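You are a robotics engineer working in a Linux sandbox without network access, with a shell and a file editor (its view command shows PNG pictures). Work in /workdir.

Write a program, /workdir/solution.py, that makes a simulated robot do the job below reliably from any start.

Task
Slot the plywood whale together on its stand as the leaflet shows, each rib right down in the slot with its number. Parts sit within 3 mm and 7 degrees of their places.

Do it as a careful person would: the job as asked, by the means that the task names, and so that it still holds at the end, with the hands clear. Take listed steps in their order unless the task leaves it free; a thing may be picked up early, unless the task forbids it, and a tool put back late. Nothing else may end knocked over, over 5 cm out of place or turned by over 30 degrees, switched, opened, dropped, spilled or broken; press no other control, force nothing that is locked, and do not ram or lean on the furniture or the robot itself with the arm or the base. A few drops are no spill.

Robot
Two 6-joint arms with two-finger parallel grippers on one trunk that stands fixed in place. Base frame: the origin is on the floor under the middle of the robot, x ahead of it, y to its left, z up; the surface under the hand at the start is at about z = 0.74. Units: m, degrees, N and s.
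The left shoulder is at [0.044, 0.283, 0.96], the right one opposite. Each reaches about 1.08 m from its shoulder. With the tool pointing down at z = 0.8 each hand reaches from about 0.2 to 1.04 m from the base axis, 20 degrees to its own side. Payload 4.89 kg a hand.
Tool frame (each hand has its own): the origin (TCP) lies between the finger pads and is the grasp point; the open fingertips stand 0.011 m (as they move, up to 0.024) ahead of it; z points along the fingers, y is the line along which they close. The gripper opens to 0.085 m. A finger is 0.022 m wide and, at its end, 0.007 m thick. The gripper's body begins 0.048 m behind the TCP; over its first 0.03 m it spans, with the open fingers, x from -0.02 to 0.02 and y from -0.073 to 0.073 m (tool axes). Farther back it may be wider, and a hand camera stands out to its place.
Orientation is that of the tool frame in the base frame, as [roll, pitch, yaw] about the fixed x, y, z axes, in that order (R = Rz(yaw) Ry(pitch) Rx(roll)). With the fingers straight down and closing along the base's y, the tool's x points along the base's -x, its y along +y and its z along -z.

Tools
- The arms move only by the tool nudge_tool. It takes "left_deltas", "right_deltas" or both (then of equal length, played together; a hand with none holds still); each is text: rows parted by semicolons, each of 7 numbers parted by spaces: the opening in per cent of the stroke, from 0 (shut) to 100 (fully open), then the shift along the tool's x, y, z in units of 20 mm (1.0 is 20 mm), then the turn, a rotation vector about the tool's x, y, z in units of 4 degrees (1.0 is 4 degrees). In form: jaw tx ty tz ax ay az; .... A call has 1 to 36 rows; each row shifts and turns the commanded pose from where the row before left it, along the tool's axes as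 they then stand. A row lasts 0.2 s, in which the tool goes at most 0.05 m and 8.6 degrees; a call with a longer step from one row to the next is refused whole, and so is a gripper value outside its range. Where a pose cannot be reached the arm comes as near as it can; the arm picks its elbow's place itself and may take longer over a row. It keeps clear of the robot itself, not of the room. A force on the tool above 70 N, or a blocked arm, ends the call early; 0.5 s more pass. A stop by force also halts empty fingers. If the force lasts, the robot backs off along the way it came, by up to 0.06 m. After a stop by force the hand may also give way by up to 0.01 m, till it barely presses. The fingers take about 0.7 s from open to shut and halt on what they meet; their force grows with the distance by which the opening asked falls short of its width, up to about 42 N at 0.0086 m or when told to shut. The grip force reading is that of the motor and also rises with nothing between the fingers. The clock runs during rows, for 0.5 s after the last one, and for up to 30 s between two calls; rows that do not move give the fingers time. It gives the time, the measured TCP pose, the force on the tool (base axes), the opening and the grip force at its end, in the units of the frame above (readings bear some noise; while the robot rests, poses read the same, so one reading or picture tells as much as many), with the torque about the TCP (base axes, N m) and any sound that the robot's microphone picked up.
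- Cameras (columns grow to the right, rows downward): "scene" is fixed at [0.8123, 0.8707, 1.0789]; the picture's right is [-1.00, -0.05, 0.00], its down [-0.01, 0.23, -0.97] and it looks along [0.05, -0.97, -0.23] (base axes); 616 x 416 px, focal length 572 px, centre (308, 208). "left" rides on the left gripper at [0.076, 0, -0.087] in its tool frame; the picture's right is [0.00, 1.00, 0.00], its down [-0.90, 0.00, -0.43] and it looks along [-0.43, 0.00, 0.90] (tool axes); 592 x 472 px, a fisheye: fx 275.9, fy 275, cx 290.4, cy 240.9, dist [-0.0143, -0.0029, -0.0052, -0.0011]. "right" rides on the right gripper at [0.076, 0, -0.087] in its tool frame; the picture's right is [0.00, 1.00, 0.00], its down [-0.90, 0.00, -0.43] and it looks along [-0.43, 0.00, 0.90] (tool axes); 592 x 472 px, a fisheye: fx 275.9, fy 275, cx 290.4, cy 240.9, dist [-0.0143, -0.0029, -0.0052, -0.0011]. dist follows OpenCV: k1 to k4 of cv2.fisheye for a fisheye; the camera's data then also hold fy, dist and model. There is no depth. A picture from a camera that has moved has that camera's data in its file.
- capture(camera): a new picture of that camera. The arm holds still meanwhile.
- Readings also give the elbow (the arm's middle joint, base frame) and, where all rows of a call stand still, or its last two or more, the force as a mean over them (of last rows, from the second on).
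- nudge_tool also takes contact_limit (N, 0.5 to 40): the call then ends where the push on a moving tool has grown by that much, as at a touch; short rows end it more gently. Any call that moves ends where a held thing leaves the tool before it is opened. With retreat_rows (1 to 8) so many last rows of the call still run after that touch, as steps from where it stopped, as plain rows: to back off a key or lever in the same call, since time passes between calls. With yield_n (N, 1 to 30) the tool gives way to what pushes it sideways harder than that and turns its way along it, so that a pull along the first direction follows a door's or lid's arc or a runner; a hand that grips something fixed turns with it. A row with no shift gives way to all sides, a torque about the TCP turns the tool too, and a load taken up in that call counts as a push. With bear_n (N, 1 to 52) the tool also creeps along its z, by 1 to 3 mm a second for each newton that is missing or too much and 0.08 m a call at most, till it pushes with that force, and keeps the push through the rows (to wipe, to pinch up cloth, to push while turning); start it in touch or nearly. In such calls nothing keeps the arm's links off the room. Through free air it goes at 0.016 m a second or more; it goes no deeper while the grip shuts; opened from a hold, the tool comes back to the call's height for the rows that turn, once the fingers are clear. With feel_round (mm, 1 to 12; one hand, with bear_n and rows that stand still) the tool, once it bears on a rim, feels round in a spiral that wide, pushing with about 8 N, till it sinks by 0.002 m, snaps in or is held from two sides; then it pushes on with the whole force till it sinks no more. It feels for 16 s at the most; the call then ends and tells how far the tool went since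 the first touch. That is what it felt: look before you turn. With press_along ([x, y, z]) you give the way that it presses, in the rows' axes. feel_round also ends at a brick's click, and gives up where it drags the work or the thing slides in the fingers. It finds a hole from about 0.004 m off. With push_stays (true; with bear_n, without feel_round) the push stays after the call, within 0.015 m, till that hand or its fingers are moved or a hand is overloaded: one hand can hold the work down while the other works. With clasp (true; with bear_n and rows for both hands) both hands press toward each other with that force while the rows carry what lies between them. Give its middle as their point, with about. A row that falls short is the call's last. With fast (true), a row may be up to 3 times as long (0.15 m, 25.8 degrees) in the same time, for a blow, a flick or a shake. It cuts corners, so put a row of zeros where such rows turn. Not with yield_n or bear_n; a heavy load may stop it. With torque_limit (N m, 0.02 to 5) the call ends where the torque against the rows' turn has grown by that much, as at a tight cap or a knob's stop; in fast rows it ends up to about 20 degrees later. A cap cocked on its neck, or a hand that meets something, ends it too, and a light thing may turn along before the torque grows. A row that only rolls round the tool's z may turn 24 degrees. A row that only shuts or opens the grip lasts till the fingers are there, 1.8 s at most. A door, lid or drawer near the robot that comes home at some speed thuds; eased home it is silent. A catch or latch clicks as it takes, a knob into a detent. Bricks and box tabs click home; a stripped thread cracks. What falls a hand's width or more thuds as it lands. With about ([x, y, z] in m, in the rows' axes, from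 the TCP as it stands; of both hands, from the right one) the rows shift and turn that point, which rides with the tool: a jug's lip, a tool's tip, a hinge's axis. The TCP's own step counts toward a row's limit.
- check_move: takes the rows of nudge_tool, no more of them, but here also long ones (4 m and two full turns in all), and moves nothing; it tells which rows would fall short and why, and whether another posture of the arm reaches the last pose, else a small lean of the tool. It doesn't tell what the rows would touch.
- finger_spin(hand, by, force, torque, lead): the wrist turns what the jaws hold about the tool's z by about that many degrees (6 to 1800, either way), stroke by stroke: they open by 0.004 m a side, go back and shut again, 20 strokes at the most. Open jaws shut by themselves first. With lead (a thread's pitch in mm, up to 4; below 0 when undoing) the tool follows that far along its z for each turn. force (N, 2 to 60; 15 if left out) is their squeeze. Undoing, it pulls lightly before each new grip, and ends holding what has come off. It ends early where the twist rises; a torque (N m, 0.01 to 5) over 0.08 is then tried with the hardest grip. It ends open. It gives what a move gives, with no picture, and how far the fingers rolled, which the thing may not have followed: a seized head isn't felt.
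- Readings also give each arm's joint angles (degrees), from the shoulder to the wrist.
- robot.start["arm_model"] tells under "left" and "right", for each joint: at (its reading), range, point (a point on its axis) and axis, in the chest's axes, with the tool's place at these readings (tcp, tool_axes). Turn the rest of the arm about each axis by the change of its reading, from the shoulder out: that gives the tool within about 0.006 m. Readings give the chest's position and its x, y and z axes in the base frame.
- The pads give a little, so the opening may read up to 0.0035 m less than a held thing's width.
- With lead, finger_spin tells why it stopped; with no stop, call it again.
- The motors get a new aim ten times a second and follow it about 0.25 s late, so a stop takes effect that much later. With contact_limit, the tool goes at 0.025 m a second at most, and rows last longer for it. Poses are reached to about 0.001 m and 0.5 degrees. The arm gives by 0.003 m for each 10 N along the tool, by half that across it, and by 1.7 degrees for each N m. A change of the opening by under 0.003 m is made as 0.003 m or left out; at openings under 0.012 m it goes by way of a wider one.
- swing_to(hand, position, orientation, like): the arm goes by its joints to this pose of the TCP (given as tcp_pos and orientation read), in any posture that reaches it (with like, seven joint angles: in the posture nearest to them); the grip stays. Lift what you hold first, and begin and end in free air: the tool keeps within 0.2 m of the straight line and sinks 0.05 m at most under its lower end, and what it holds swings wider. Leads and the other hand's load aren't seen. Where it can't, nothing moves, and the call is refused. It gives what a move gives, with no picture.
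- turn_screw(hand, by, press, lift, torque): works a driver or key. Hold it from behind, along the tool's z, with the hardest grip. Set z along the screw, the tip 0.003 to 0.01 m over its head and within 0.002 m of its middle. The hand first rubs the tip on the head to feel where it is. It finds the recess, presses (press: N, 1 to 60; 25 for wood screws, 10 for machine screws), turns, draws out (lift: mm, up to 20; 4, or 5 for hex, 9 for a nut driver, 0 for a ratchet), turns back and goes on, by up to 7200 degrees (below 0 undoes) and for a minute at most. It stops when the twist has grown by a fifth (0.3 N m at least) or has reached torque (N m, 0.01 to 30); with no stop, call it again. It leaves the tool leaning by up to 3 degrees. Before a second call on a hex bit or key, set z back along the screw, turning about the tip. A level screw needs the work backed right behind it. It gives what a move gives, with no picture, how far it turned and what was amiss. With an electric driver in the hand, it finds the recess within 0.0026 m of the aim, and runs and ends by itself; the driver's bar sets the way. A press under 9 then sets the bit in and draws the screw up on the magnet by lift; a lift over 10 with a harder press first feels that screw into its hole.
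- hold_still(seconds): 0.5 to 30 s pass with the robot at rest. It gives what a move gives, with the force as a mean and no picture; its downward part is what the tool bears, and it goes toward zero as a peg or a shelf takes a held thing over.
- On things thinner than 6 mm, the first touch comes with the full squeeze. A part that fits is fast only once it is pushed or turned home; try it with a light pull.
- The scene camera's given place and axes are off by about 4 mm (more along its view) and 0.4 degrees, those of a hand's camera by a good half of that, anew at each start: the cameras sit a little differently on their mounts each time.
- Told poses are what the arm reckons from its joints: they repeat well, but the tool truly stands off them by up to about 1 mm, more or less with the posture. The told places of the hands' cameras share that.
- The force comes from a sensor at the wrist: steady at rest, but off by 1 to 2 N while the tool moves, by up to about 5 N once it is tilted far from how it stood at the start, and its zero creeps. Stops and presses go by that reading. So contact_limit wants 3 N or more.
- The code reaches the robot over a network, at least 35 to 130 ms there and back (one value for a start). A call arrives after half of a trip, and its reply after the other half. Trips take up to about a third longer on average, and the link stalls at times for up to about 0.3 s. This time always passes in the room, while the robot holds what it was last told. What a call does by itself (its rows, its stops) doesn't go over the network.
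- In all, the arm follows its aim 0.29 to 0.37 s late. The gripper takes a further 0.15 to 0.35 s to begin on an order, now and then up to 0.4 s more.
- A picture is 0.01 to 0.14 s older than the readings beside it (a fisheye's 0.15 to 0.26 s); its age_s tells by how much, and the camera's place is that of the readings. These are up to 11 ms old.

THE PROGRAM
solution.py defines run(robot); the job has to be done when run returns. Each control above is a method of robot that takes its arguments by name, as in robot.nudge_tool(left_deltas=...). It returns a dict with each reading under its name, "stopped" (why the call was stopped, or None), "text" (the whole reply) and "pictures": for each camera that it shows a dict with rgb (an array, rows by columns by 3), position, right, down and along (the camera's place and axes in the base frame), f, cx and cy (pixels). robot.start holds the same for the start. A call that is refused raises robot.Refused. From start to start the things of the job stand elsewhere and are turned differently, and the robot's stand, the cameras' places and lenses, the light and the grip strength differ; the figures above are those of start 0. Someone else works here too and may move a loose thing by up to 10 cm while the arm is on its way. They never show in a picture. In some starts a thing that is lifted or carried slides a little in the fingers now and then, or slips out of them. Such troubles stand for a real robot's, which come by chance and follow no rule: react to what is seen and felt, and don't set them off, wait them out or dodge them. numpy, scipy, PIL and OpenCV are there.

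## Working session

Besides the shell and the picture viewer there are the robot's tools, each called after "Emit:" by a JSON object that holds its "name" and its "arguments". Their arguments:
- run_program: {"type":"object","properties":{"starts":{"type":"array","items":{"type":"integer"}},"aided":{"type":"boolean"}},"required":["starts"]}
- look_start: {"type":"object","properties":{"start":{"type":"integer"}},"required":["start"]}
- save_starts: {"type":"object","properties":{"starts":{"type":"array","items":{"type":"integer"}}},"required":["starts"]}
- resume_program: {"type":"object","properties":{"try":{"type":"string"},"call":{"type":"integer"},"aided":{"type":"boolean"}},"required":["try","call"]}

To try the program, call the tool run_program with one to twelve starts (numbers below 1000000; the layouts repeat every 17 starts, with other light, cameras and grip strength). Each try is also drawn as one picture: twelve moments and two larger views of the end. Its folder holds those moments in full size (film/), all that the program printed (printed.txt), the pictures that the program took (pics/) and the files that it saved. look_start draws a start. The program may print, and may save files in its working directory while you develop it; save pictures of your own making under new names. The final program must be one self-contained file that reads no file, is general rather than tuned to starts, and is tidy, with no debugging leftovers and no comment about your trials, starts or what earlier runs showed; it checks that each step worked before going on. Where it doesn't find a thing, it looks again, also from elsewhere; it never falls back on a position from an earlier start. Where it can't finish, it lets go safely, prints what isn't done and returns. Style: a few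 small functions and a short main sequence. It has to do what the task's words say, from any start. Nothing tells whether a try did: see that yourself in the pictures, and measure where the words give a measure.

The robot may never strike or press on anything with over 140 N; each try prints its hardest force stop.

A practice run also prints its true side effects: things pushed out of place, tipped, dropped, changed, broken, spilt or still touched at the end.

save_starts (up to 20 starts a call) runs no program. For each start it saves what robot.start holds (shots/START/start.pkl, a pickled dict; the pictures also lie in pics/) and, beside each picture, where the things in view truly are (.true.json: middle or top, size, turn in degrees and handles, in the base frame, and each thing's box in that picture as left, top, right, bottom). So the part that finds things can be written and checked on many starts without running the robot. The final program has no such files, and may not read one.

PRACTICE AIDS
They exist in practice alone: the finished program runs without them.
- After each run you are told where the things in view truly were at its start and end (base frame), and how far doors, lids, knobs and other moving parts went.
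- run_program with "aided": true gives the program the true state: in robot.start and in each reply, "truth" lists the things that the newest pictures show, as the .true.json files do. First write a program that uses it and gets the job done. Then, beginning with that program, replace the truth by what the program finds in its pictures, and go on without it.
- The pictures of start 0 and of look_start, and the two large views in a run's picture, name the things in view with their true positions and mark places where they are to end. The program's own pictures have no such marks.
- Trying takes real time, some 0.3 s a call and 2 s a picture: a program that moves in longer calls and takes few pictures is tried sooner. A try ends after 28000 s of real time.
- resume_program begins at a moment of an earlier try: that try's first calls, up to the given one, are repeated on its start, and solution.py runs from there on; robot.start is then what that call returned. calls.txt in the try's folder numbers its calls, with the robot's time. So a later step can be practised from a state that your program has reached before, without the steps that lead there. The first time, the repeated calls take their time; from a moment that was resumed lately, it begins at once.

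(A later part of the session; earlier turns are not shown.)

```bash
cd /workdir; cat src/g_*.py
```

```text
# ---------------------------------------------------------------- picking

SEEN = 0.45
FINGERTIPS = np.array([[0, 0, 20 * MM]])
SLIDE = np.array([10, 0, 10, 0, 12, 0])


def steer(arm, goal, points=FINGERTIPS, tolerance=0.8):
    """Bring the tool to a pose, correcting till these points of the tool frame are there within tolerance mm."""
    for _ in range(5):
        there, here = apply(goal, points), apply(arm.pose, points)
        twist = Rotation.from_matrix(goal[:3, :3] @ arm.pose[:3, :3].T).as_rotvec(degrees=True)
        if norm((there - here)[:, :2], axis=1).max() < tolerance * MM and near(arm.pose, goal, 1.5, 0.7):
            return
        twist *= abs(twist) > (0.35, 0.35, 0.15 if len(points) > 1 else 0.35)
        step = shift(*(there - here).mean(0) / MM) @ about(here.mean(0), turn(*twist))
        if arm.move(step @ arm.aim, stride=8, rest=1):
            raise Trouble(f"the {arm.name} hand was held up")


def confirm(bench, views, things, spans=WIDE, slip=None):
    """Measure things anew. The first may have slipped by about so much; if one has gone, nothing changes."""
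    before = {thing: thing.local for thing in bench.scene}
    bench.track(views, things, spans)
    for wider in (1, 2.5) if slip is not None else ():
        if find_slipped(bench, views, things[0], slip * wider):
            bench.track(views, things, FINE)
        if match(views, things[0], bench.scene) > GOOD:
            break
    for thing in things:
        if match(views, thing, bench.scene) < SEEN:
            for other, local in before.items():
                other.local = local
            raise Missing(f"the {thing.name} is not where it was")


def look_over(bench, part):
    """Measure a part from its face before it is taken. Gives the pictures."""
    if part.base in bench.arms:
        giver = part.base
        views = [bench.view_of(giver.other, part.middle, 35 * giver.sign, 35, 250), giver.look()]
        confirm(bench, views, [part], slip=SLIDE)
        return views
    arm = bench.left if part.pose[1, 3] > 0 else bench.right
    bench.park(arm.other)
    facing = heading(part.pose[:3, 2] * np.sign(part.pose[0, 2])) if abs(part.pose[2, 2]) < 0.7 else 0
    views = [bench.view_of(arm, part.middle, facing, 50, 150 + 900 * part.plate.radius)]
    confirm(bench, views, [part])
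    return views


def grasp(arm, pose, width):
    """Go in along the fingers and close them. Tells if they hold something of this width."""
    start = arm.aim
    arm.move(pose @ inv(arm.pose) @ start, stride=8, contact_limit=8)
    if near(arm.pose, pose, 4, 2):
        steer(arm, pose)
        opening = arm.jaw
        arm.set_jaw(0)
        arm.holds = abs(arm.width - width) < 3.5 + width / 10
        if arm.holds:
            return True
        arm.set_jaw(opening)
    arm.move(start, stride=8)
    return False


def release(arm, part, base, play):
    """Leave the part on a new base, open the fingers a little and draw them back."""
    part.put(base, inv(base.pose) @ part.pose, play)
    arm.holds = False
    arm.set_jaw(min(arm.width + 8, STROKE))
    back = next((mm for mm in (55, 45, 35) if arm.spare_reach(arm.aim @ shift(z=-mm)) > 3), 25)
    arm.move(arm.aim @ shift(z=-back), stride=10)
    arm.jaw = STROKE


def pick(bench, part):
    """Take the part from where it stands or lies, or out of the other hand."""
    views, handed = look_over(bench, part), part.base in bench.arms
    if not (grip := choose_grip(bench, part) or choose_grip(bench, part, final=False)):
        raise Trouble("there is no grip within reach")
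    arm, hold, take, width = grip
    if not handed:
        bench.park(arm.other)
    arm.jaw = min(width + WIDER, STROKE)
    backs = [take @ shift(z=-mm) for mm in range(20, 120, 4)]
    before = next((back for back in backs if gap(hand_shapes(back, 0), [(part.plate, np.eye(4))]) > 15), backs[-1])
    bench.travel(arm, part.pose @ before)
    close = arm.look()
    confirm(bench, [*views, close], [part], FINE)
    if len(seen_edges(close, part, bench.scene)[0]) > 40 and match([close], part, bench.scene) < SEEN / 1.5:
        raise Missing("it has been moved")
    steer(arm, part.pose @ before)
    if not grasp(arm, part.pose @ take, width):
        raise Trouble("the fingers did not get hold of it")
    if handed:
        release(arm.other, part, arm, IN_HAND)
    part.home = part.home or copy.copy(part)
    part.put(arm, inv(hold), IN_HAND if abs(arm.width - width) < 3 else ASTRAY)
    lift = LIFT if bench.room(arm, shift(z=LIFT) @ arm.pose) > -1 else 4
    if arm.move(shift(z=lift) @ arm.aim, stride=6):
        raise Trouble("it did not come up")
    bench.park(arm.other)


# ---------------------------------------------------------------- changing the grip

def lower(arm, part, seat, height):
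    """Lower the part by feel to this height over a pose. Tells if it got there."""
    while (start := height_over(seat, part)) > height + 0.8:
        arm.move(shift(z=height - start - 0.5) @ arm.aim, stride=2, contact_limit=5)
        if height_over(seat, part) > start - 0.7:
            return False
    return True


def height_over(seat, part):
    return (part.pose[2, 3] - seat[2, 3]) / MM


def rack_places(bench, part):
    """Places on a rack: lying flat and as nearly as may be the way round that the part is to sit, or as it is held."""
    racks = sorted((rack for rack in bench.racks if rack.known), key=lambda rack: norm(rack.middle - part.middle))
    yaw = heading(part.seat.pose[:3, 1]) - 90 if part.seat.known else 0
    flat = turn(z=yaw) @ (FLIP if part.pose[2, 2] < 0 else np.eye(4))
    spots = np.array([(x, 14, z) for x in (0, -45, 45) for z in (0, -50, 50)]) * MM
    for pose, spot, twist, rack in itertools.product((flat, part.pose), spots, (0, 20, -20, 45, -45, 90, -90), racks):
        points = apply(turn(z=twist) @ pose, part.plate.points)
        step = apply(rack.pose, spot) - [*points[:, :2].mean(0), points[:, 2].min()]
        yield Thing("place", None, rack, inv(rack.pose) @ shift(*step / MM) @ turn(z=twist) @ pose)


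def put_down(bench, part, places):
    """Set the part down by feel at the first of the places that the hand can get to."""
    arm, others = part.base, [thing.shape for thing in bench.scene if thing is not part]
    for place in places:
        over = shift(z=LIFT) @ place.pose @ inv(part.local)
        if (arm.spare_reach(shift(z=20) @ over) > 10 and clear_at(arm, over, arm.width + 8, others, 15)
                and bench.route(arm, shift(z=20) @ over)):
            bench.travel(arm, shift(z=20) @ over)
            steer(arm, over)
            lower(arm, part, place.pose, 0)
            release(arm, part, place.base, ASTRAY)
            part.put(place.base, place.local, place.play if place is part.home else ASTRAY)
            return
    raise Trouble("there is no place to put it down")


def hold_out(bench, part):
    """Turn the part so that the other hand can take it from above with a firm grip. Tells if there is such a way."""
    arm, now = part.base, part.base.pose
    turns = [turn(z=-yaw * arm.sign) @ turn(y=lean) @ SIDEWAYS for yaw in (60, 35, 85, 10) for lean in (30, 0, -30)]
    if part is bench.fluke:
        turns = [turn(x=lean * arm.sign) @ turn(z=yaw) for lean in (20, 0) for yaw in range(0, 360, 20)]
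    for turned, face, height in itertools.product(turns, (np.eye(4), FLIP), (930, 980)):
        goal = shift(700, 120 * arm.sign, height) @ turned @ face @ shift(*-part.plate.centre / MM) @ inv(part.local)
        if goal[2, 2] < 0.05 and goal[1, 2] * arm.sign < 0.1 and arm.spare_reach(goal) > 10 and bench.route(arm, goal):
            arm.local = goal
            grip, arm.local = choose_grip(bench, part), now
            if grip:
                bench.travel(arm, goal)
                return True
    return False


def regrip(bench, part):
    """Take the part anew: out of this hand with the other one, or else from a rack."""
    if part.play is not IN_HAND:
        look_over(bench, part)
    bench.park(part.base.other)
    if (part is bench.fluke and part.base.width > 10) or not hold_out(bench, part):
        put_down(bench, part, rack_places(bench, part))
    pick(bench, part)


def seating_pose(bench, part):
    """The tool's pose with the part, as it is now held, in its seat."""
    poses = [end @ inv(part.local) for end in ends(bench, part)]
    return min(poses, key=lambda pose: (part.base.spare_reach(pose) < 0, norm(swing_and_yaw(pose))))


def is_held_right(bench, part):
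    """If the grip is one in which the part can be pushed well into its seat."""
    arm, pose, entry = part.base, seating_pose(bench, part), entry_height(bench, part)
    firm = np.trace(abs(part.local[:3, :3])) > 2.97 if part is bench.fluke else abs(part.local[1, 2]) > 0.95
    others = [thing.shape for thing in bench.scene if thing is not part]
    return (firm and part.play is IN_HAND and arm.spare_reach(shift(z=entry + 5) @ pose) > 0
            and clear_at(arm, shift(z=entry * 0.4) @ pose, arm.width + 7, others, 0))


# ---------------------------------------------------------------- slotting in

SWEEPS = [(1, 0), (-1, 0), (1, 1), (-1, -1), (-1, 1.6), (1, -1.6)]


def seat_of(bench, part):
    """The part's seat, the way round that the part now is."""
    return min(ends(bench, part), key=lambda end: norm(offset(end, part.pose)[3:]))


def joints(bench, part):
    """The points of the part that meet its supports first."""
    if part is bench.spine:
        return np.array([[-POST_AT * MM, 0, 0], [POST_AT * MM, 0, 0]])
    return np.array([[0, 0 if part is bench.fluke else part.plate.low[1], 0]])


def safe_push(bench, part):
    """The force in N that the part may be pressed with: pressing beyond the posts would tip the whale."""
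    overhang = abs((inv(bench.stand.pose) @ part.seat.pose)[0, 3]) / MM - POST_AT
    return 250 / max(overhang, 10)


def watch(bench, arm, part):
    """A picture of the part's face and its seat."""
    own = -45 * arm.sign
    facing = (heading(part.seat.pose[:3, 1 if part is bench.fluke else 2]) - own + 90) % 180 - 90 + own
    point = part.seat.pose[:3, 3] + [0, 0, 0.03]
    return bench.view_of(arm, point, facing + np.clip(own - facing, -20, 20), 30, 200 + 600 * part.plate.radius)


def bear_down(arm, force, aside=(0, 0, 0), rest=5, **options):
    """Press straight down with this force, while moving aside by so many mm."""
    down = (-arm.pose[2, :3]).tolist()
    arm.move(shift(*aside) @ arm.aim, stride=0.5, rest=rest, bear_n=force, press_along=down, **options)
    arm.aim = arm.pose


def press(arm, depth, most):
    """Push down in short steps till the tool stops sinking about depth mm lower, then ease off."""
    slack, weight = arm.aim[2, 3] - arm.pose[2, 3], arm.force[2]
    bottom, last = arm.pose[2, 3] - depth * MM, np.inf
    while arm.force[2] - weight < most:
        height = (arm.pose[2, 3] - bottom) / MM
        if height < -1 or height < 1.2 and last - height < 0.25:
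            break
        last = height
        if arm.move(shift(z=-2.5) @ arm.aim, stride=2.5, rest=2):
            break
    arm.move(shift(z=(arm.pose[2, 3] + slack - arm.aim[2, 3]) / MM) @ arm.aim, stride=5)


@contextlib.contextmanager
def fingers_over(bench, arm, part, joint):
    """Hold the fingertips just over the top of the part at one of its joints; they straddle the fluke's tenon."""
    rim, middle = apply(part.pose, part.plate.points), apply(part.pose, joint)
    top = shift(*middle[:2] / MM, rim[norm((rim - middle)[:, :2], axis=1) < 9 * MM, 2].max() / MM + 6)
    arm.jaw = 24 if part is bench.fluke else 0
    for tilt, yaw in itertools.product((0, 20, -20, 40, -40), (90, 0, 180)):
        tips = top @ turn(z=heading(bench.stand.pose[:3, 0]) + yaw) @ turn(y=tilt) @ DOWN
        pose = tips @ shift(11 * np.sign(tilt), 0, -tip_ahead(arm.jaw))
        over = shift(z=45) @ pose
        if arm.spare_reach(shift(z=60) @ pose) > 5 and bench.room(arm, pose) > 1 and bench.route(arm, over):
            break
    else:
        raise Trouble(f"the {arm.name} hand cannot get at the {part.name}")
    bench.travel(arm, over)
    arm.move(pose, stride=10, rest=1)
    try:
        yield
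    finally:
        arm.move(shift(z=60) @ arm.aim, stride=10, rest=1)
        arm.aim, arm.jaw = arm.pose, STROKE


@contextlib.contextmanager
def steadied(bench, arm, part, force):
    """Bear on the whale's other end with this arm, if pressing on the part with such a force could tip it."""
    if safe_push(bench, part) >= force:
        yield
        return
    with fingers_over(bench, arm, bench.ribs[8 if part is bench.spout else 2], np.zeros(3)):
        bear_down(arm, 20, push_stays=True)
        yield


def sweep(arm, part, seat, entry):
    """Draw the fluke across its tenon under a light push till it drops on, trying either way and a little turned."""
    for way, twist in SWEEPS:
        across = seat[:3, 0] * way
        start = shift(*3 * across) @ shift(z=entry + 3) @ seat @ turn(z=twist)
        steer(arm, start @ inv(part.local), apply(part.local, np.zeros((1, 3))), 0.45)
        bear_down(arm, 4, rest=8)
        top = height_over(seat, part)
        if top < entry - 3:
            part.play = ASTRAY
            arm.move(shift(z=entry + 20 - top) @ arm.aim, stride=4, rest=1)
            raise Trouble("it gives way in the fingers")
        for _ in range(8):
            bear_down(arm, 4, -1.5 * across, rest=1)
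            if height_over(seat, part) < top - 2:
                bear_down(arm, 4, seat[:3, 0] * -offset(seat, part.pose)[0], rest=4)
                bear_down(arm, 10, rest=8)
                break
        if height_over(seat, part) < entry - 8:
            return
        arm.move(shift(z=entry + 5 - height_over(seat, part)) @ arm.aim, stride=3, rest=1)


def insert(bench, arm, part, force):
    """Slot the part in from just over its seat, or else lift it clear again."""
    seat, entry = seat_of(bench, part), entry_height(bench, part)
    if part is bench.fluke:
        sweep(arm, part, seat, entry)
    else:
        steer(arm, shift(z=entry + 2) @ seat @ inv(part.local), apply(part.local, joints(bench, part)), 0.45)
        if not lower(arm, part, seat, entry - 7) and part in bench.posts:
            bear_down(arm, 6, feel_round=3)
    if height_over(seat, part) < entry - 6:
        lower(arm, part, seat, 4)
        press(arm, height_over(seat, part), force)
    if height_over(seat, part) > entry - 9:
        arm.move(shift(z=entry + 8 - height_over(seat, part)) @ arm.aim, stride=4, rest=1)
        raise Trouble("it did not go in")


def carry(bench, arm, part):
    """Bring the part over its seat, high enough to clear the whale if the arm reaches that."""
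    seated, entry = seating_pose(bench, part), entry_height(bench, part)
    top = max(apply(thing.pose, thing.plate.points)[:, 2].max() for thing in bench.scene if thing.rides_on(bench.stand))
    clear = (top - apply(seated @ part.local, part.plate.points)[:, 2].min()) / MM + 10
    hovers = [shift(z=height) @ seated for height in np.linspace(max(clear, entry + 30), entry + 8, 6)]
    hover = next((hover for hover in hovers if arm.spare_reach(hover) > 5), hovers[-1])
    if bench.room(arm, arm.pose) < MARGIN and norm((hover - arm.pose)[:2, 3]) < 15 * MM:
        steer(arm, hover, tolerance=3)
    else:
        bench.travel(arm, hover)


def place(bench, part):
    """Put the part in its seat. Gives pictures of it there."""
    arm, things = part.base, [part, *bench.supports(part)]
    carry(bench, arm, part)
    confirm(bench, [watch(bench, arm.other, part), arm.look()], things, slip=SLIDE)
    if not is_held_right(bench, part):
        raise Trouble("it has slid in the fingers")
    steer(arm, shift(z=entry_height(bench, part) + 5) @ seating_pose(bench, part), tolerance=3)
    confirm(bench, [arm.other.look(), arm.look()], things, FINE, SLIDE)
    force = 15 if part is bench.fluke else safe_push(bench, part)
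    with steadied(bench, arm.other, part, force):
        insert(bench, arm, part, force)
        release(arm, part, part.seat, IN_SEAT)
    return [watch(bench, arm.other, part) if part is bench.fluke else arm.other.look(), arm.look()]


def is_seated(bench, part):
    return part.known and part.base is part.seat and near(part.pose, shift(z=-1) @ seat_of(bench, part), 3, 5)


def is_down(bench, views, part):
    """If the pictures show the part right down in its seat."""
    confirm(bench, views, [part, *bench.supports(part)], FINE, np.r_[8 * part.seat.pose[2, :3], 1, 1, 1])
    return is_seated(bench, part)


def push_home(bench, part):
    """Press on the top of the part. Tells if the fingers went as low as they do on a seated one."""
    arm = bench.left if part.pose[1, 3] > 0 else bench.right
    bench.park(arm.other)
    force, left = max(safe_push(bench, part), 18), 0
    with steadied(bench, arm.other, part, force):
        for joint in joints(bench, part):
            depth = 6 + (apply(part.pose, joint) - apply(seat_of(bench, part), joint))[2] / MM
            with fingers_over(bench, arm, part, joint):
                bottom = arm.pose[2, 3] / MM - depth
                press(arm, depth, force)
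                left = max(left, abs(arm.pose[2, 3] / MM - bottom))
    part.local = inv(part.seat.pose) @ shift(z=left * (left > 1.5)) @ seat_of(bench, part)
    return left <= 1.5


# ---------------------------------------------------------------- the job

def pair_posts(bench):
    """Give each post the socket on its own side."""
    left, right = bench.posts
    if left.known and left.pose[1, 3] < 0:
        left.seat, right.seat = right.seat, left.seat


def is_located(part):
    return part.known and part.seat.known


def advance(bench, part):
    """Take the next step with the part. Tells if it is right down in its seat."""
    if not is_located(part):
        raise Missing("it or its seat is nowhere to be seen")
    if part.base is None and near(part.pose, seat_of(bench, part), 6, 6):
        part.put(part.seat, inv(part.seat.pose) @ part.pose, IN_SEAT)
    if part.base is part.seat:
        views = [watch(bench, arm, part) for arm in bench.arms]
    elif part.base not in bench.arms:
        return pick(bench, part)
    elif not is_held_right(bench, part):
        return regrip(bench, part)
    else:
        views = place(bench, part)
    return is_down(bench, views, part) or push_home(bench, part)


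def recover(bench, part, trouble):
    """Feel if the hand still holds the part, and look round if something has gone from its place."""
    print(f"{part.name}: {trouble}")
    if (arm := part.base) in bench.arms:
        arm.move(rest=1)
        if isinstance(trouble, Dropped) or arm.width < 3:
            release(arm, part, bench.stand, ASTRAY)
            part.forget()
            part.base = None
        bench.park(arm.other)
    if isinstance(trouble, Missing) or not part.known:
        survey(bench)


def fit_in(bench, part):
    """Get one part right down in its seat, from wherever it is, and see that it is."""
    for _ in range(18):
        lost = not is_located(part)
        try:
            if advance(bench, part):
                return
        except Trouble as trouble:
            with contextlib.suppress(Trouble):
                recover(bench, part, trouble)
        if lost and not is_located(part):
            break
    raise Trouble(f"the {part.name} could not be fitted")


def inspect(bench):
    """The parts that pictures of the whole whale do not show right down in their seats."""
    views = look_round(bench, bench.spine.middle, [(0, 0.05, -50, 35, 330), (0, 0.05, 10, 45, 300)])
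    bench.track(views, bench.parts, FINE)
    return [part for part in bench.parts if not is_seated(bench, part) or match(views, part, bench.scene) < SEEN]


def withdraw(bench, arm):
    """Put down what the hand still holds, and take the hand clear."""
    if part := bench.load(arm):
        homes = [part.home] if part.home.base and part.home.known else []
        put_down(bench, part, [*homes, *rack_places(bench, part)])
    bench.park(arm)


def run(robot):
    bench = Bench(robot)
    doubtful = bench.parts
    try:
        survey(bench)
        pair_posts(bench)
        for _ in range(3):
            for part in doubtful:
                fit_in(bench, part)
            if not (doubtful := inspect(bench)):
                break
    except (Trouble, robot.Refused) as trouble:
        print("Stopped:", trouble)
    for arm in bench.arms:
        with contextlib.suppress(Trouble, robot.Refused):
            withdraw(bench, arm)
    undone = [part.name for part in bench.parts if not is_seated(bench, part)]
    print("Not done: " + ", ".join(undone) if undone else "The whale is slotted together.")
```

```bash
cd /workdir; cat src/e_*.py; cat t19.py; cat dev.py
```

```text
# ---------------------------------------------------------------- finding things by colour

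# Log colours against the table top's: brightness, red over green, blue over green.
COLOURS = {"table": (0, 0, 0), "walnut": (-0.32, 0.05, 0.1), "grey": (-0.5, -0.16, 0.26),
           "ply": (0.2, -0.1, 0.05), "lit": (0.5, -0.16, 0.13), "blue": (-0.2, -0.6, 0.6),
           "pale": (0.45, -0.2, 0.31), "black": (-1.4, -0.25, 0.4)}
COLOUR_SPREAD = (0.22, 0.035, 0.06)
FAIR, SURE, GOOD = 0.55, 0.64, 0.72
OVERVIEWS = [[(0.77, 0.3, 0, 50, 370), (0.97, 0.25, -5, 55, 360), (0.86, 0, -30, 50, 380)],
             [(0.8, 0.35, -25, 42, 340), (0.95, 0.3, 0, 75, 380), (0.85, 0.15, 20, 45, 360), (0.7, 0.55, 20, 70, 380)]]
CLOSE_UPS = [(0, 0, -80, 45, 250), (0, 0, 0, 75, 250), (0, 0, 30, 40, 250)]
RACK_VIEWS = [(0, 0, -15, 48, 310)]
CELL = 5 * MM
GRID = np.mgrid[0.4:1.35:CELL, -0.8:0.8:CELL, 0:1].reshape(3, 190, 320).transpose(1, 2, 0)


@functools.lru_cache(24)
def colour_shares(view):
    """For each colour, a picture of how likely each pixel has it, in per cent."""
    red, green, blue = np.log(cv2.GaussianBlur(view.rgb, (0, 0), 0.8) + 8).transpose(2, 0, 1)
    tints = np.dstack([green, red - green, blue - green])
    pixels = view.project(GRID[40:130:2, 70:250:2] + [0, 0, TABLE])
    top = np.r_[sample(tints, pixels[view.shows(pixels)]), tints[60:300:30, 150:450:30].reshape(-1, 3)]
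    warmth = top[:, 1] - top[:, 2]
    tints -= np.median(top[warmth >= np.percentile(warmth, 40)], axis=0)
    misfit = np.array([np.square((tints - tint) / COLOUR_SPREAD).sum(2) for tint in COLOURS.values()], np.float32)
    odds = np.exp((misfit.min(0) - misfit) / 2)
    return dict(zip(COLOURS, np.uint8(100 * odds / odds.sum(0) + 0.5)))


def evidence(views, colour, points, ignored=()):
    """In what share of the pictures the points have this colour. Black fingers and ignored things have no vote."""
    votes, voters = np.zeros(points.shape[:-1]), 0.3
    for view in views:
        shares, free = colour_shares(view), np.full(view.rgb.shape[:2], 0.01, np.float32)
        for thing in ignored:
            outline = np.int32(view.project(apply(thing.pose, thing.plate.points)).round())
            cv2.polylines(cv2.fillPoly(free, [outline], 0), [outline], True, 0, 3)
        pixels = view.project(points)
        shown = view.shows(pixels)
        votes += shown * sample(free * sum(shares[name] for name in colour.split()), pixels)
        voters += shown * sample(free * (100 - shares["black"]), pixels)
    return np.float32(votes / voters)


@functools.lru_cache(None)
def probes(plate):
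    """Points in the plate's middle plane, with weights: above zero inside it, below zero just outside."""
    step = max(plate.radius / 14, 3 * MM)
    axes = [np.arange(low - 3 * step, high + 3 * step, step) for low, high in zip(plate.low, plate.high)]
    thin = np.argmin(plate.high - plate.low)
    axes[thin] = plate.centre[[thin]]
    points = np.array(list(itertools.product(*axes)))
    depth = plate.distance(points) / step
    inside, outside = depth < 0, (depth > 0.6) & (depth < 2.5)
    return points[inside | outside], (inside / inside.sum() - outside / outside.sum())[inside | outside]


def likely_places(views, thing, rest, yaws, area):
    """Scores and poses, the best first, at which the thing's colour shows in its shape if it lies as in rest."""
    points, weights = probes(thing.plate)
    points, (rows, columns, _) = apply(rest, points), GRID.shape
    levels = np.round(points[:, 2], 2)
    maps = {level: np.pad(evidence(views, thing.colour, GRID + [0, 0, points[levels == level, 2].mean()]), 80)
            for level in set(levels)}
    scores = np.zeros((len(yaws), rows, columns), np.float32)
    for score, yaw in zip(scores, yaws):
        cells = np.round(apply(turn(z=yaw), points) / CELL).astype(int) + 80
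        for level, weight, (i, j, _) in zip(levels, weights.tolist(), cells):
            score += weight * maps[level][i:i + rows, j:j + columns]
    scores *= area
    while True:
        k, i, j = np.unravel_index(scores.argmax(), scores.shape)
        yield scores[k, i, j], shift(*GRID[i, j] / MM) @ turn(z=yaws[k]) @ rest
        scores[abs(np.subtract(yaws, yaws[k])) < 15, max(i - 10, 0):i + 11, max(j - 10, 0):j + 11] = 0


def try_places(bench, views, thing, cue, places, spans, least=FAIR):
    """Fit the thing from each (base, local pose, play) on, and keep the one at which the cue matches best."""
    best, found = least, (thing.base, thing.local, thing.play)
    for place in places:
        thing.put(*place)
        trial = [copy.copy(view) for view in views]
        fit(trial, [cue], bench.scene, [([thing], thing.play)] + [([view], bench.slack) for view in trial], spans)
        quality = match(trial, cue, bench.scene)
        if quality > best:
            best, found = quality, (thing.base, thing.local, thing.play)
            if best > GOOD:
                break
    thing.put(*found)
    return best > least


def cue_for(bench, thing):
    """What the thing is known by: the holder and the cradle by the part that they hold."""
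    held = [part for part in (bench.spine, bench.fluke) if part.base is thing and part.local is not None]
    return held[0] if held else thing


def find_on_table(bench, views, thing, yaws):
    cue = cue_for(bench, thing)
    carried = cue.local if cue is not thing else np.eye(4)
    area = GRID[..., 0] > 0.6
    for other in bench.scene:
        if other is not thing and other.name == thing.name:
            area &= norm(GRID[..., :2] - other.middle[:2], axis=2) > 0.15
    places = likely_places(views, cue, shift(z=TABLE / MM) @ thing.rest @ carried, yaws, area)
    poses = [pose @ inv(carried) for score, pose in itertools.islice(places, 10) if score > 0.15]
    poses += [shift(*aside) @ pose for pose in poses[:2] for aside in ((6, 0), (-6, 0), (0, 6), (0, -6))]
    return try_places(bench, views, thing, cue, [(None, pose, ON_TABLE) for pose in poses], (12, 8, 6, 4, 3, 2))


def groove_places(bench, fronts, part):
    """Places in the free stretches of the racks' grooves, the likeliest first by pictures of the racks' fronts."""
    points, weights = probes(part.plate)
    shown = points[:, 1] - part.plate.low[1] > 16 * MM
    weights = np.where(weights > 0, 1 / (weights[shown] > 0).sum(), -1 / (weights[shown] < 0).sum())[shown]
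    options = []
    for (rack, views), x in itertools.product(fronts.items(), GROOVES):
        places = np.array([shift(x, -part.plate.low[1] / MM, z) @ turn(y=-90) for z in range(-90, 91, 2)])
        colour = evidence(views, part.colour, apply_each(rack.pose @ places, points[shown])) @ weights
        scores = sketch(views, part.plate, rack.pose @ places) + 0.3 * colour
        others = [(other.plate, other.local) for other in bench.scene if other.base is rack]
        options += [(scores[k], rack, places[k]) for k in np.flatnonzero(scores == maximum_filter1d(scores, 5))
                    if gap([(part.plate, places[k])], others) > 0]
    return [(rack, place, IN_GROOVE) for _, rack, place in sorted(options, key=lambda option: -option[0])]


def find_in_racks(bench, views, parts):
    """Search the racks for the parts. The plain matches come first, lest a rib be taken for the next in size."""
    fronts = {rack: look_round(bench, rack.middle, RACK_VIEWS) for rack in bench.racks if rack.known}
    fronts = {rack: pictures for rack, pictures in fronts.items() if pictures}
    views += itertools.chain(*fronts.values())
    for least, part in itertools.product((GOOD, SURE), sorted(parts, key=lambda part: -part.plate.radius)):
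        if not part.known:
            try_places(bench, views, part, part, groove_places(bench, fronts, part)[:12], (5, 4, 3, 2), least)


def stray_colour(bench, views, part, points):
    """How much the part's colour shows at the points, on none of the things whose place is known."""
    return evidence(views, part.colour, points, [thing for thing in bench.scene if thing.colour == part.colour])


def find_near(bench, views, part, spot):
    """Search the space round a spot for the part, however it may lie or lean."""
    reach = int(2 * part.plate.radius / CELL) + 4
    corner = np.r_[spot[:2] - reach * CELL, TABLE]
    cells = corner + np.mgrid[:2 * reach, :2 * reach, :36].transpose(1, 2, 3, 0) * CELL
    cloud = stray_colour(bench, views, part, cells)
    points, weights = probes(part.plate)
    odds = (cloud ** 6 * np.exp(-(norm(cells - spot, axis=-1) / part.plate.radius) ** 2)).ravel() + 1e-12

    def filling(poses):
        return 3 * weights[::3] @ map_coordinates(cloud, ((apply_each(poses, points[::3]) - corner) / CELL).T, order=1)

    angles = RANDOM.uniform(-180, 180, (12000, 3))
    angles[::2, 1] = RANDOM.choice([0, 180], 6000)
    seeds = np.tile(np.eye(4), (12000, 1, 1))
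    seeds[:, :3, :3] = Rotation.from_euler("zxz", angles, degrees=True).as_matrix()
    seeds[:, :3, 3] = RANDOM.choice(cells.reshape(-1, 3), 12000, p=odds / odds.sum())
    seeds[:, :3, 3] -= seeds[:, :3, :3] @ part.plate.balance
    stride = np.repeat([1, np.degrees(MM / part.plate.radius) * 1.5], 3)
    rough = climb(filling, seeds, 400, np.outer(np.geomspace(10, 1, 150), stride))
    fine = climb(lambda poses: sketch(views, part.plate, poses) + 0.3 * filling(poses), rough, 120,
                 np.outer(np.geomspace(3, 0.4, 90), stride))
    return try_places(bench, views, part, part, [(None, pose, ASTRAY) for pose in distinct(fine, 6)], FINE, SURE)


def find_astray(bench, views, part):
    """Look closely at the spots on the bench where the part's colour shows, from its last place outward."""
    cells = GRID[20:140, :, None] + np.outer(TABLE + np.arange(3, 150, 10) * MM, [0, 0, 1])
    odds = gaussian_filter(stray_colour(bench, views, part, cells) ** 2, (1.5, 1.5, 0.5))
    start = bench.stand.middle if part.last_seen is None else part.last_seen
    odds /= 1 + (norm((cells - start)[..., :2], axis=-1) / 0.3) ** 2
    for _ in range(3):
        visits = sum(norm((cells - spot)[..., :2], axis=-1) < 0.1 for spot in part.searched)
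        spot = cells[np.unravel_index((odds / 20.0 ** visits).argmax(), odds.shape)]
        close = look_round(bench, spot, CLOSE_UPS)
        if len(close) > 1 and find_near(bench, close, part, spot):
            return
        part.searched.append(spot)


def find_slipped(bench, views, part, slip):
    """Tell if the pictures show the part better at another pose, about as far off as slip, and take that one."""
    seeds = nudged(part.local, RANDOM.normal(size=(3000, 6)) * slip)
    poses = climb(lambda poses: sketch(views, part.plate, part.base.pose @ poses), seeds, 40,
                  np.outer(np.geomspace(0.2, 0.03, 40), slip))
    others = [thing.shape for thing in bench.scene if thing is not part]
    places = [(part.base, pose, part.play) for pose in distinct(poses, 3)
              if not near(pose, part.local, 1.5, 2) and gap([(part.plate, part.base.pose @ pose)], others) > -1.5]
    return try_places(bench, views, part, part, places, FINE, match(views, part, bench.scene) + 0.12)


def stays(bench, views, thing):
    """Tell if the thing is still where it was, and forget its place if not."""
    cue = cue_for(bench, thing)
    if not (thing.known and try_places(bench, views, thing, cue, [(thing.base, thing.local, thing.play)], WIDE)):
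        thing.forget()
    return thing.known


def look_round(bench, centre, spots):
    """Pictures of each (x, y, azimuth, elevation, distance) from the centre and of its mirror image, if to be had."""
    views = []
    for side in sorted(bench.arms, key=lambda arm: abs(arm.pose[1, 3])):
        arm, sign = side if centre[1] * side.sign > -0.15 else side.other, side.sign
        bench.park(arm.other)
        for x, y, azimuth, elevation, distance in spots:
            with contextlib.suppress(Trouble):
                views.append(bench.view_of(arm, np.add(centre, [x, y * sign, 0]), azimuth * sign, elevation, distance))
    return views


def survey(bench):
    """Find everything that is not in a hand, looking again from elsewhere while something is missing."""
    views = []
    for spots in OVERVIEWS:
        views += look_round(bench, (0, 0, TABLE + 0.02), spots)
        laden = [thing for thing in (bench.holder, bench.cradle) if cue_for(bench, thing) is not thing]
        for thing in (*laden, bench.stand):
            if not stays(bench, views, thing):
                find_on_table(bench, views, thing, range(-180, 0 if thing is bench.stand else 180, 6))
        if not bench.stand.known:
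            continue
        views += look_round(bench, bench.stand.middle, CLOSE_UPS)
        bench.calibrate(views)
        for rack in [rack for rack in bench.racks if not stays(bench, views, rack)]:
            find_on_table(bench, views, rack, range(-90, 90, 6))
        missing = [part for part in bench.parts if part.base not in bench.arms and not stays(bench, views, part)]
        if missing:
            find_in_racks(bench, views, missing)
        for part in missing:
            if not part.known and (part.last_seen is not None or spots is OVERVIEWS[-1]):
                find_astray(bench, views, part)
        if all(part.known for part in bench.parts):
            break
    if not bench.stand.known:
        raise Trouble("the stand is nowhere to be seen")
    bench.calibrate(views)
"""how much of each part the chosen grip covers, and how far the part may sink before the pads lose it"""
from dev import *
PAD=np.array(list(itertools.product(range(-10,11,1),[0],range(-13,24,1))))*MM
def cover(plate,hold,s=0): return int((plate.flat_distance(apply(shift(y=s)@hold,PAD))<0).sum())
def margin(plate,hold): return next(s for s in range(80) if cover(plate,hold,s)<25)
if __name__=='__main__':
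  for i in map(int,sys.argv[1:]):
    b=Bench(Fake());from_truth(b,truth_of(i));pair_posts(b);out=[];t=time.time()
    for a in b.arms: a.local=a.aim=a.berth
    for p in b.parts[:-1]:
        g=choose_grip(b,p)
        out.append('%s %s'%(p.name.replace('rib ','r').replace('post ','p'),'%d/%d/%d'%(margin(p.plate,g.hold),cover(p.plate,g.hold),np.degrees(np.arcsin(g.hold[0,2]))) if g else None))
        p.base,p.local=p.seat,np.eye(4)
    print(i,' '.join(out),round(time.time()-t),flush=True)
"""development helpers: logging, truth, drawing"""
import sys,os,pickle,json,glob,time
sys.path.insert(0,'/workdir')
import whale as W
from whale import *
np.set_printoptions(precision=2,suppress=True,linewidth=200)
def dprint(*a):
    with open('dev.txt','a') as f: print(*a,file=f)
class Proxy:
    def __init__(s,robot):
        s._r=robot;s.start=robot.start;s.Refused=robot.Refused;s.raw=None;s.n=0;s.note(robot.start)
    def note(s,o):
        s.last=o;s.clock=o.get('clock',s.__dict__.get('clock',0))
        if o.get('truth'): s.raw=o['truth']
    def __getattr__(s,k):
        f=getattr(s._r,k)
        def g(**kw):
            o=f(**kw);s.n+=1;s.note(o)
            if o.get('stopped') and 'contact_limit' not in kw: dprint('   #',s.n,k,'STOPPED',o['stopped'][:150])
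            return o
        return g
def allthings(b): return [b.stand,*b.racks,b.holder,b.cradle,*b.parts]
def seats(b): return [p.seat for p in b.parts]
def state(b):
    nodes=allthings(b)+list(b.arms)+seats(b)
    return dict(things=[(nodes.index(t.base) if t.base in nodes else None,None if t.local is None else t.local.copy(),t.play) for t in nodes],
                arms=[(a.width,a.jaw,a.aim.copy(),a.camera.local.copy()) for a in b.arms])
def restore(b,st):
    nodes=allthings(b)+list(b.arms)+seats(b);b.slack=OF_VIEW
    for t,(k,l,*pl) in zip(nodes,st['things']): t.play=pl[0] if pl else t.play;t.base=None if k is None else nodes[k];t.local=None if l is None else l.copy()
    for a,(w,j,aim,m) in zip(b.arms,st['arms']): a.width,a.jaw,a.aim,a.camera.local=w,j,aim.copy(),m.copy()
LOG=[];B=[None]
def instrument():
    look=W.Arm.look;init=W.Bench.__init__
    def binit(s,robot): init(s,robot);B[0]=s
    def dlook(s):
        v=look(s);r=s.robot;v.index=len(LOG)
        LOG.append(dict(side=s.name,call=r.n,pic={k:x for k,x in v.picture.items() if k!='rgb'},state=state(B[0]),truth=r.last.get('truth'),who=[f.name for f in __import__('traceback').extract_stack()[-5:-1]]))
        os.makedirs('mine',exist_ok=True);cv2.imwrite('mine/%03d.png'%v.index,v.picture['rgb'][...,::-1]);pickle.dump(LOG,open('log.pkl','wb'))
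        return v
    W.Arm.look=dlook;W.Bench.__init__=binit
class Fake:
    start=pickle.load(open('/workdir/shots/0/start.pkl','rb'))
    def capture(s,camera): return {'pictures':{camera:s.pic}}
class Run:
    def __init__(s,d):
        s.dir=d if os.path.isdir(d) else sorted(glob.glob('/workdir/runs/%s*'%d))[-1]
        s.log=pickle.load(open(s.dir+'/log.pkl','rb'));s.fake=Fake();s.b=Bench(s.fake)
    def view(s,i):
        l=s.log[i];restore(s.b,l['state']);s.fake.pic=dict(l['pic'],rgb=np.ascontiguousarray(cv2.imread(s.dir+'/mine/%03d.png'%(i%len(s.log)))[...,::-1]))
        v=getattr(s.b,l['side']).look();v.side=l['side'];return v
def upright(x,y,z,yaw): return shift(x*1e3,y*1e3,z*1e3)@turn(z=yaw)@turn(x=90)
def from_truth(b,T):
    """rough poses from a list of truth things"""
    g=lambda n:[t for t in T if t['name']==n]
    t=g('whale stand')[0];b.stand.local=shift(*np.multiply(t['centre'],1e3))@turn(z=t['yaw'])
    t=g('whale spine')[0];c=t['centre'];b.holder.local=upright(c[0],c[1],.746,t['yaw'])@shift(-78)@turn(y=90)
    b.spine.base=b.holder;b.spine.play=(.3,1,3,1,.3,1);b.spine.local=turn(y=-90)@shift(78-17.6,26.2)@turn(z=-3.5)
    t=g('tail fluke')[0]
    b.cradle.local=shift(t['centre'][0]*1e3,t['centre'][1]*1e3,740)@turn(z=t['yaw']-90)@shift(y=1.5)@turn(x=90)
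    items=[(b.ribs[int(np.argmin([abs(t['size'][2]*1e3-h) for w,h in RIB_SIZES]))],t) for t in g('whale rib')]+[(b.spout,g('water spout')[0])]
    items+=list(zip(b.posts,sorted(g('forked post'),key=lambda t:-t['centre'][1])))
    for rack,ref,(gx,gy) in zip(b.racks,(b.ribs[3],b.ribs[2]),((0,-50),(0,49.5))):
        t=[t for p,t in items if p is ref][0];rack.local=upright(*t['centre'][:2],.746,t['yaw'])@shift(-gx,0,gy)
    for p,t in items:
        rack=min(b.racks,key=lambda r:norm(r.pose[:2,3]-t['centre'][:2]));q=apply(inv(rack.pose),np.array(t['centre']))*1e3
        p.base=rack;p.play=IN_GROOVE;p.local=shift(min(GROOVES,key=lambda x:abs(x-q[0])),-p.plate.low[1]*1e3,q[2])@turn(y=-90)
def truth_of(i):
    T={}
    for c in ['scene','left','right']:
        for t in json.load(open(f'/workdir/shots/{i%17}/pics/000_{c}.true.json'))['things']: T[(t['name'],tuple(t['centre']))]=t
    return list(T.values())
def draw(v,things,scene,k=3,crop=True,hands=False,pad=30):
    im=cv2.resize(v.picture['rgb'][...,::-1],None,fx=k,fy=k,interpolation=cv2.INTER_CUBIC);A=[np.zeros((0,2))]
    dot=lambda p,c:cv2.circle(im,tuple(np.int32(((p+.5)*k-.5)*16)),16 if k>1.6 else 8,c,-1,shift=4)
    for t in things:
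        _,px,nm,_=seen_edges(v,t,scene);off,w=edge_offsets(v,px,nm,3);A.append(px)
        for p,o,ww in zip(px,off,w): dot(p,(0,255,0) if abs(o)<.8 and ww>.3 else (0,0,255))
    if hands:
        for plate,pose in v.hands:
            for p in v.project(apply(pose,plate.points)): dot(p,(255,255,0))
    A=np.vstack(A)*k
    if crop and not len(A): return im[:40,:40].copy()
    if crop and len(A): lo=np.maximum(A.min(0)-pad,0).astype(int);hi=(A.max(0)+pad).astype(int);im=im[lo[1]:hi[1],lo[0]:hi[0]]
    return np.ascontiguousarray(im[::-1,::-1])
def sheet(ims,Wd=1900,name='/workdir/v/a.png'):
    rows=[];cur=[]
    for im in ims:
        if cur and sum(i.shape[1] for i in cur)+im.shape[1]>Wd: rows.append(cur);cur=[]
        cur.append(im)
    rows.append(cur);out=np.zeros((sum(max(i.shape[0] for i in r) for r in rows),max(sum(i.shape[1] for i in r) for r in rows),3),np.uint8);y=0
    for r in rows:
        x=0
        for i in r: out[y:y+i.shape[0],x:x+i.shape[1]]=i;x+=i.shape[1]
        y+=max(i.shape[0] for i in r)
    cv2.imwrite(name,out)
def show(T): return str((T[:3,3]*1e3).round(1))+' yaw %.2f'%heading(T[:3,0])+' zrow '+str(np.degrees(np.arcsin(T[2,:3].clip(-1,1))).round(1))
def my_start(): return int(os.getcwd().split('start')[-1])
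def shape_residuals(V,thing,scene,span=5):
    """local points, local outward direction, outward miss in mm, weight"""
    out=[]
    for v in V:
        P,px,nm,sl=seen_edges(v,thing,scene);m,w=edge_offsets(v,px,nm,span)
        out.append(np.c_[apply(inv(thing.pose),P)*1e3,sl@thing.pose[:3,:3]*1e-3,m,w])
    return np.vstack(out)
def load_cal(n,count=12):
    R=Run(n);V=[R.view(i) for i in range(count)];st,L=pickle.load(open('/workdir/cal_%s.pkl'%n,'rb'));restore(R.b,st)
    for v,l in zip(V,L): v.local=l
    return R.b,V
def resume_state(b,run,i):
    """the things as they were known at picture i of an earlier run; the arms as they are now"""
    log=pickle.load(open(sorted(glob.glob('/workdir/runs/%s*'%run))[-1]+'/log.pkl','rb'))
    now=[(a.local.copy(),a.width) for a in b.arms];restore(b,log[i]['state'])
    for a,(l,w) in zip(b.arms,now): a.local,a.aim,a.width=l,l.copy(),w
def wrap(name,after=None,before=None,owner=W):
    f=getattr(owner,name)
    def g(*a,**k):
        pre=before(*a,**k) if before else None
        try: r=f(*a,**k)
        except Trouble as e:
            if after: after(pre,'TROUBLE %s'%e,*a,**k)
            raise
        if after: after(pre,r,*a,**k)
        return r
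    setattr(owner,name,g)
def truth_near(b,t):
    T=b.left.robot.last.get('truth') or getattr(b.left.robot,'raw',None) or []
    key=dict(post='forked post',rib='whale rib',spine='whale spine',spout='water spout',fluke='tail fluke',stand='whale stand').get(t.name.split()[0])
    T=[x for x in T if x['name']==key and 'centre' in x]
    if not T or not t.known: return ''
    x=min(T,key=lambda x:norm(t.middle-x['centre']));return 'vs truth %s'%((t.middle-x['centre'])*1e3).round(0)
def logged():
    instrument();n=lambda:'#%d'%B[0].left.robot.n;f1=lambda v:' '.join('%.1f'%x for x in v)
    def conf(pre,r,b,views,things,*a,**k):
        t=things[0];d=np.r_[(t.local-pre)[:3,3]*1e3,Rotation.from_matrix((t.local@inv(pre))[:3,:3]).as_rotvec(degrees=True)]
        dprint('  confirm',n(),[v.index for v in views],*['%s %s'%(x.name,'/'.join('%.2f'%match([v],x,b.scene) for v in views)) for x in things],'moved',f1(d),r or '',
               'SEAT '+f1(offset(W.seat_of(b,t),t.pose)) if t in b.parts and t.rides_on(b.stand) else '')
    wrap('confirm',conf,lambda b,views,things,*a,**k:things[0].local)
    wrap('choose_grip',lambda pre,r,b,p,final=True:r and dprint('  grip','' if final else 'PROVISIONAL','%s swing %s at %s lean %.0f spare %.0f width %.0f closing %.0f'%(r.arm.name,swing_and_yaw(p.pose@r.take).round(0),(r.hold[:3,3]*1e3).round(0),norm(offset(r.hold,r.take)[3:]),r.arm.spare_reach(p.pose@r.take),r.width,heading(r.hold[:3,1]))))
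    wrap('find_slipped',lambda pre,r,b,v,p,s:r and dprint('  SLIPPED',f1(offset(pre,p.local))),lambda b,v,p,s:p.local)
    wrap('find_near',lambda pre,r,b,v,p,spot:dprint('  ASTRAY',p.name,spot,len(v),r,*([show(p.pose),'match %.2f'%match(v,p,b.scene),truth_near(b,p)] if r else [])))
    wrap('put_down',lambda pre,r,b,p,*a:dprint('  PUT_DOWN',n(),r or show(p.pose)))
    wrap('hold_out',lambda pre,r,b,p:dprint('  HOLD_OUT',n(),r,show(p.pose),swing_and_yaw(p.base.pose).round()))
    GW=[];sj=W.Arm.set_jaw
    def set_jaw(a,w): p=a.pose.copy();f=a.force.copy();sj(a,w);GW.append((w,a.width,p,f))
    W.Arm.set_jaw=set_jaw
    wrap('grasp',lambda pre,r,arm,pose,w:(r==True and w<10) or dprint('  GRASP','ok' if r==True else 'FAILED',n(),'want %.1f'%w,*(['got %.1f'%GW[0][1],'off',f1(offset(pose,GW[0][2])),'F',f1(GW[0][3])] if GW else ['not reached'])),lambda *a:GW.clear())
    wrap('recover',None,lambda b,p,t:dprint('  RECOVER',n(),t))
    wrap('sweep',lambda pre,r,arm,p,seat,e:dprint('    SWEEP',n(),r or '',' '.join(SW)),lambda *a:SW.clear())
    wrap('fit_in',lambda pre,r,b,p:r and dprint('  GAVE UP',n(),r),lambda b,p:dprint(p.name,n(),'t=%.0f'%B[0].left.robot.clock,time.strftime('%H:%M:%S')))
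    wrap('pick',lambda pre,r,b,p:dprint('  picked',n(),r or '%s F %s w %.1f'%(p.base.name,f1(p.base.force),p.base.width)))
    wrap('place',lambda pre,r,b,p:dprint('  placed',n(),r if isinstance(r,str) else '','stand',show(b.stand.pose)[:34]))
    wrap('push_home',lambda pre,r,b,p:dprint('  PUSH_HOME',n(),r))
    SW=[]
    wrap('bear_down',lambda pre,r,arm,f,*a,**k:SW.append(('|' if k.get('rest')==8 else '')+'%.1f'%height_over(B[0].fluke.seat.pose,B[0].fluke)) if f in (4,10) else dprint('    BEAR',f,n(),'went',f1((arm.pose-pre)[:3,3]*1e3),'F',f1(arm.force),'swing',f1(swing_and_yaw(arm.pose))),lambda arm,*a,**k:arm.pose.copy())
    wrap('inspect',lambda pre,r,b:dprint('inspect',n(),r if isinstance(r,str) else [p.name for p in r],*['\n   %s %s'%(p.name,f1(offset(W.seat_of(b,p),p.pose))) for p in b.parts]))
    wrap('lower',lambda pre,r,arm,p,seat,h:dprint('    lower',n(),f1(pre),'->',f1(offset(seat,p.pose)[:3]),'F',f1(arm.force),r),lambda arm,p,seat,h:offset(seat,p.pose))
    wrap('survey',lambda pre,r,b,*a:dprint('survey',n(),r or '',[f1(offset(MOUNT,a.camera.local)) for a in b.arms],'missing',[t.name for t in allthings(b) if not t.known]))
    wrap('find_on_table',lambda pre,r,b,views,t,*a:dprint('  find',t.name,r,show(t.pose)[:34] if t.known else '',truth_near(b,W.cue_for(b,t))))
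    mv=W.Arm.move;trace=[]
    def move(a,*g,**k):
        r=mv(a,*g,**k);trace.append((a.pose[2,3],a.force.copy()));return r
    W.Arm.move=move
    wrap('press',lambda pre,r,arm,depth,*a,**k:dprint('    press',n(),' '.join('%.1f:%.0f'%((z-pre)*1e3+depth,f[2]) for z,f in trace),'side %.0f'%max(norm(f[:2]) for z,f in trace)),lambda arm,*a,**k:trace.clear() or arm.pose[2,3])
```

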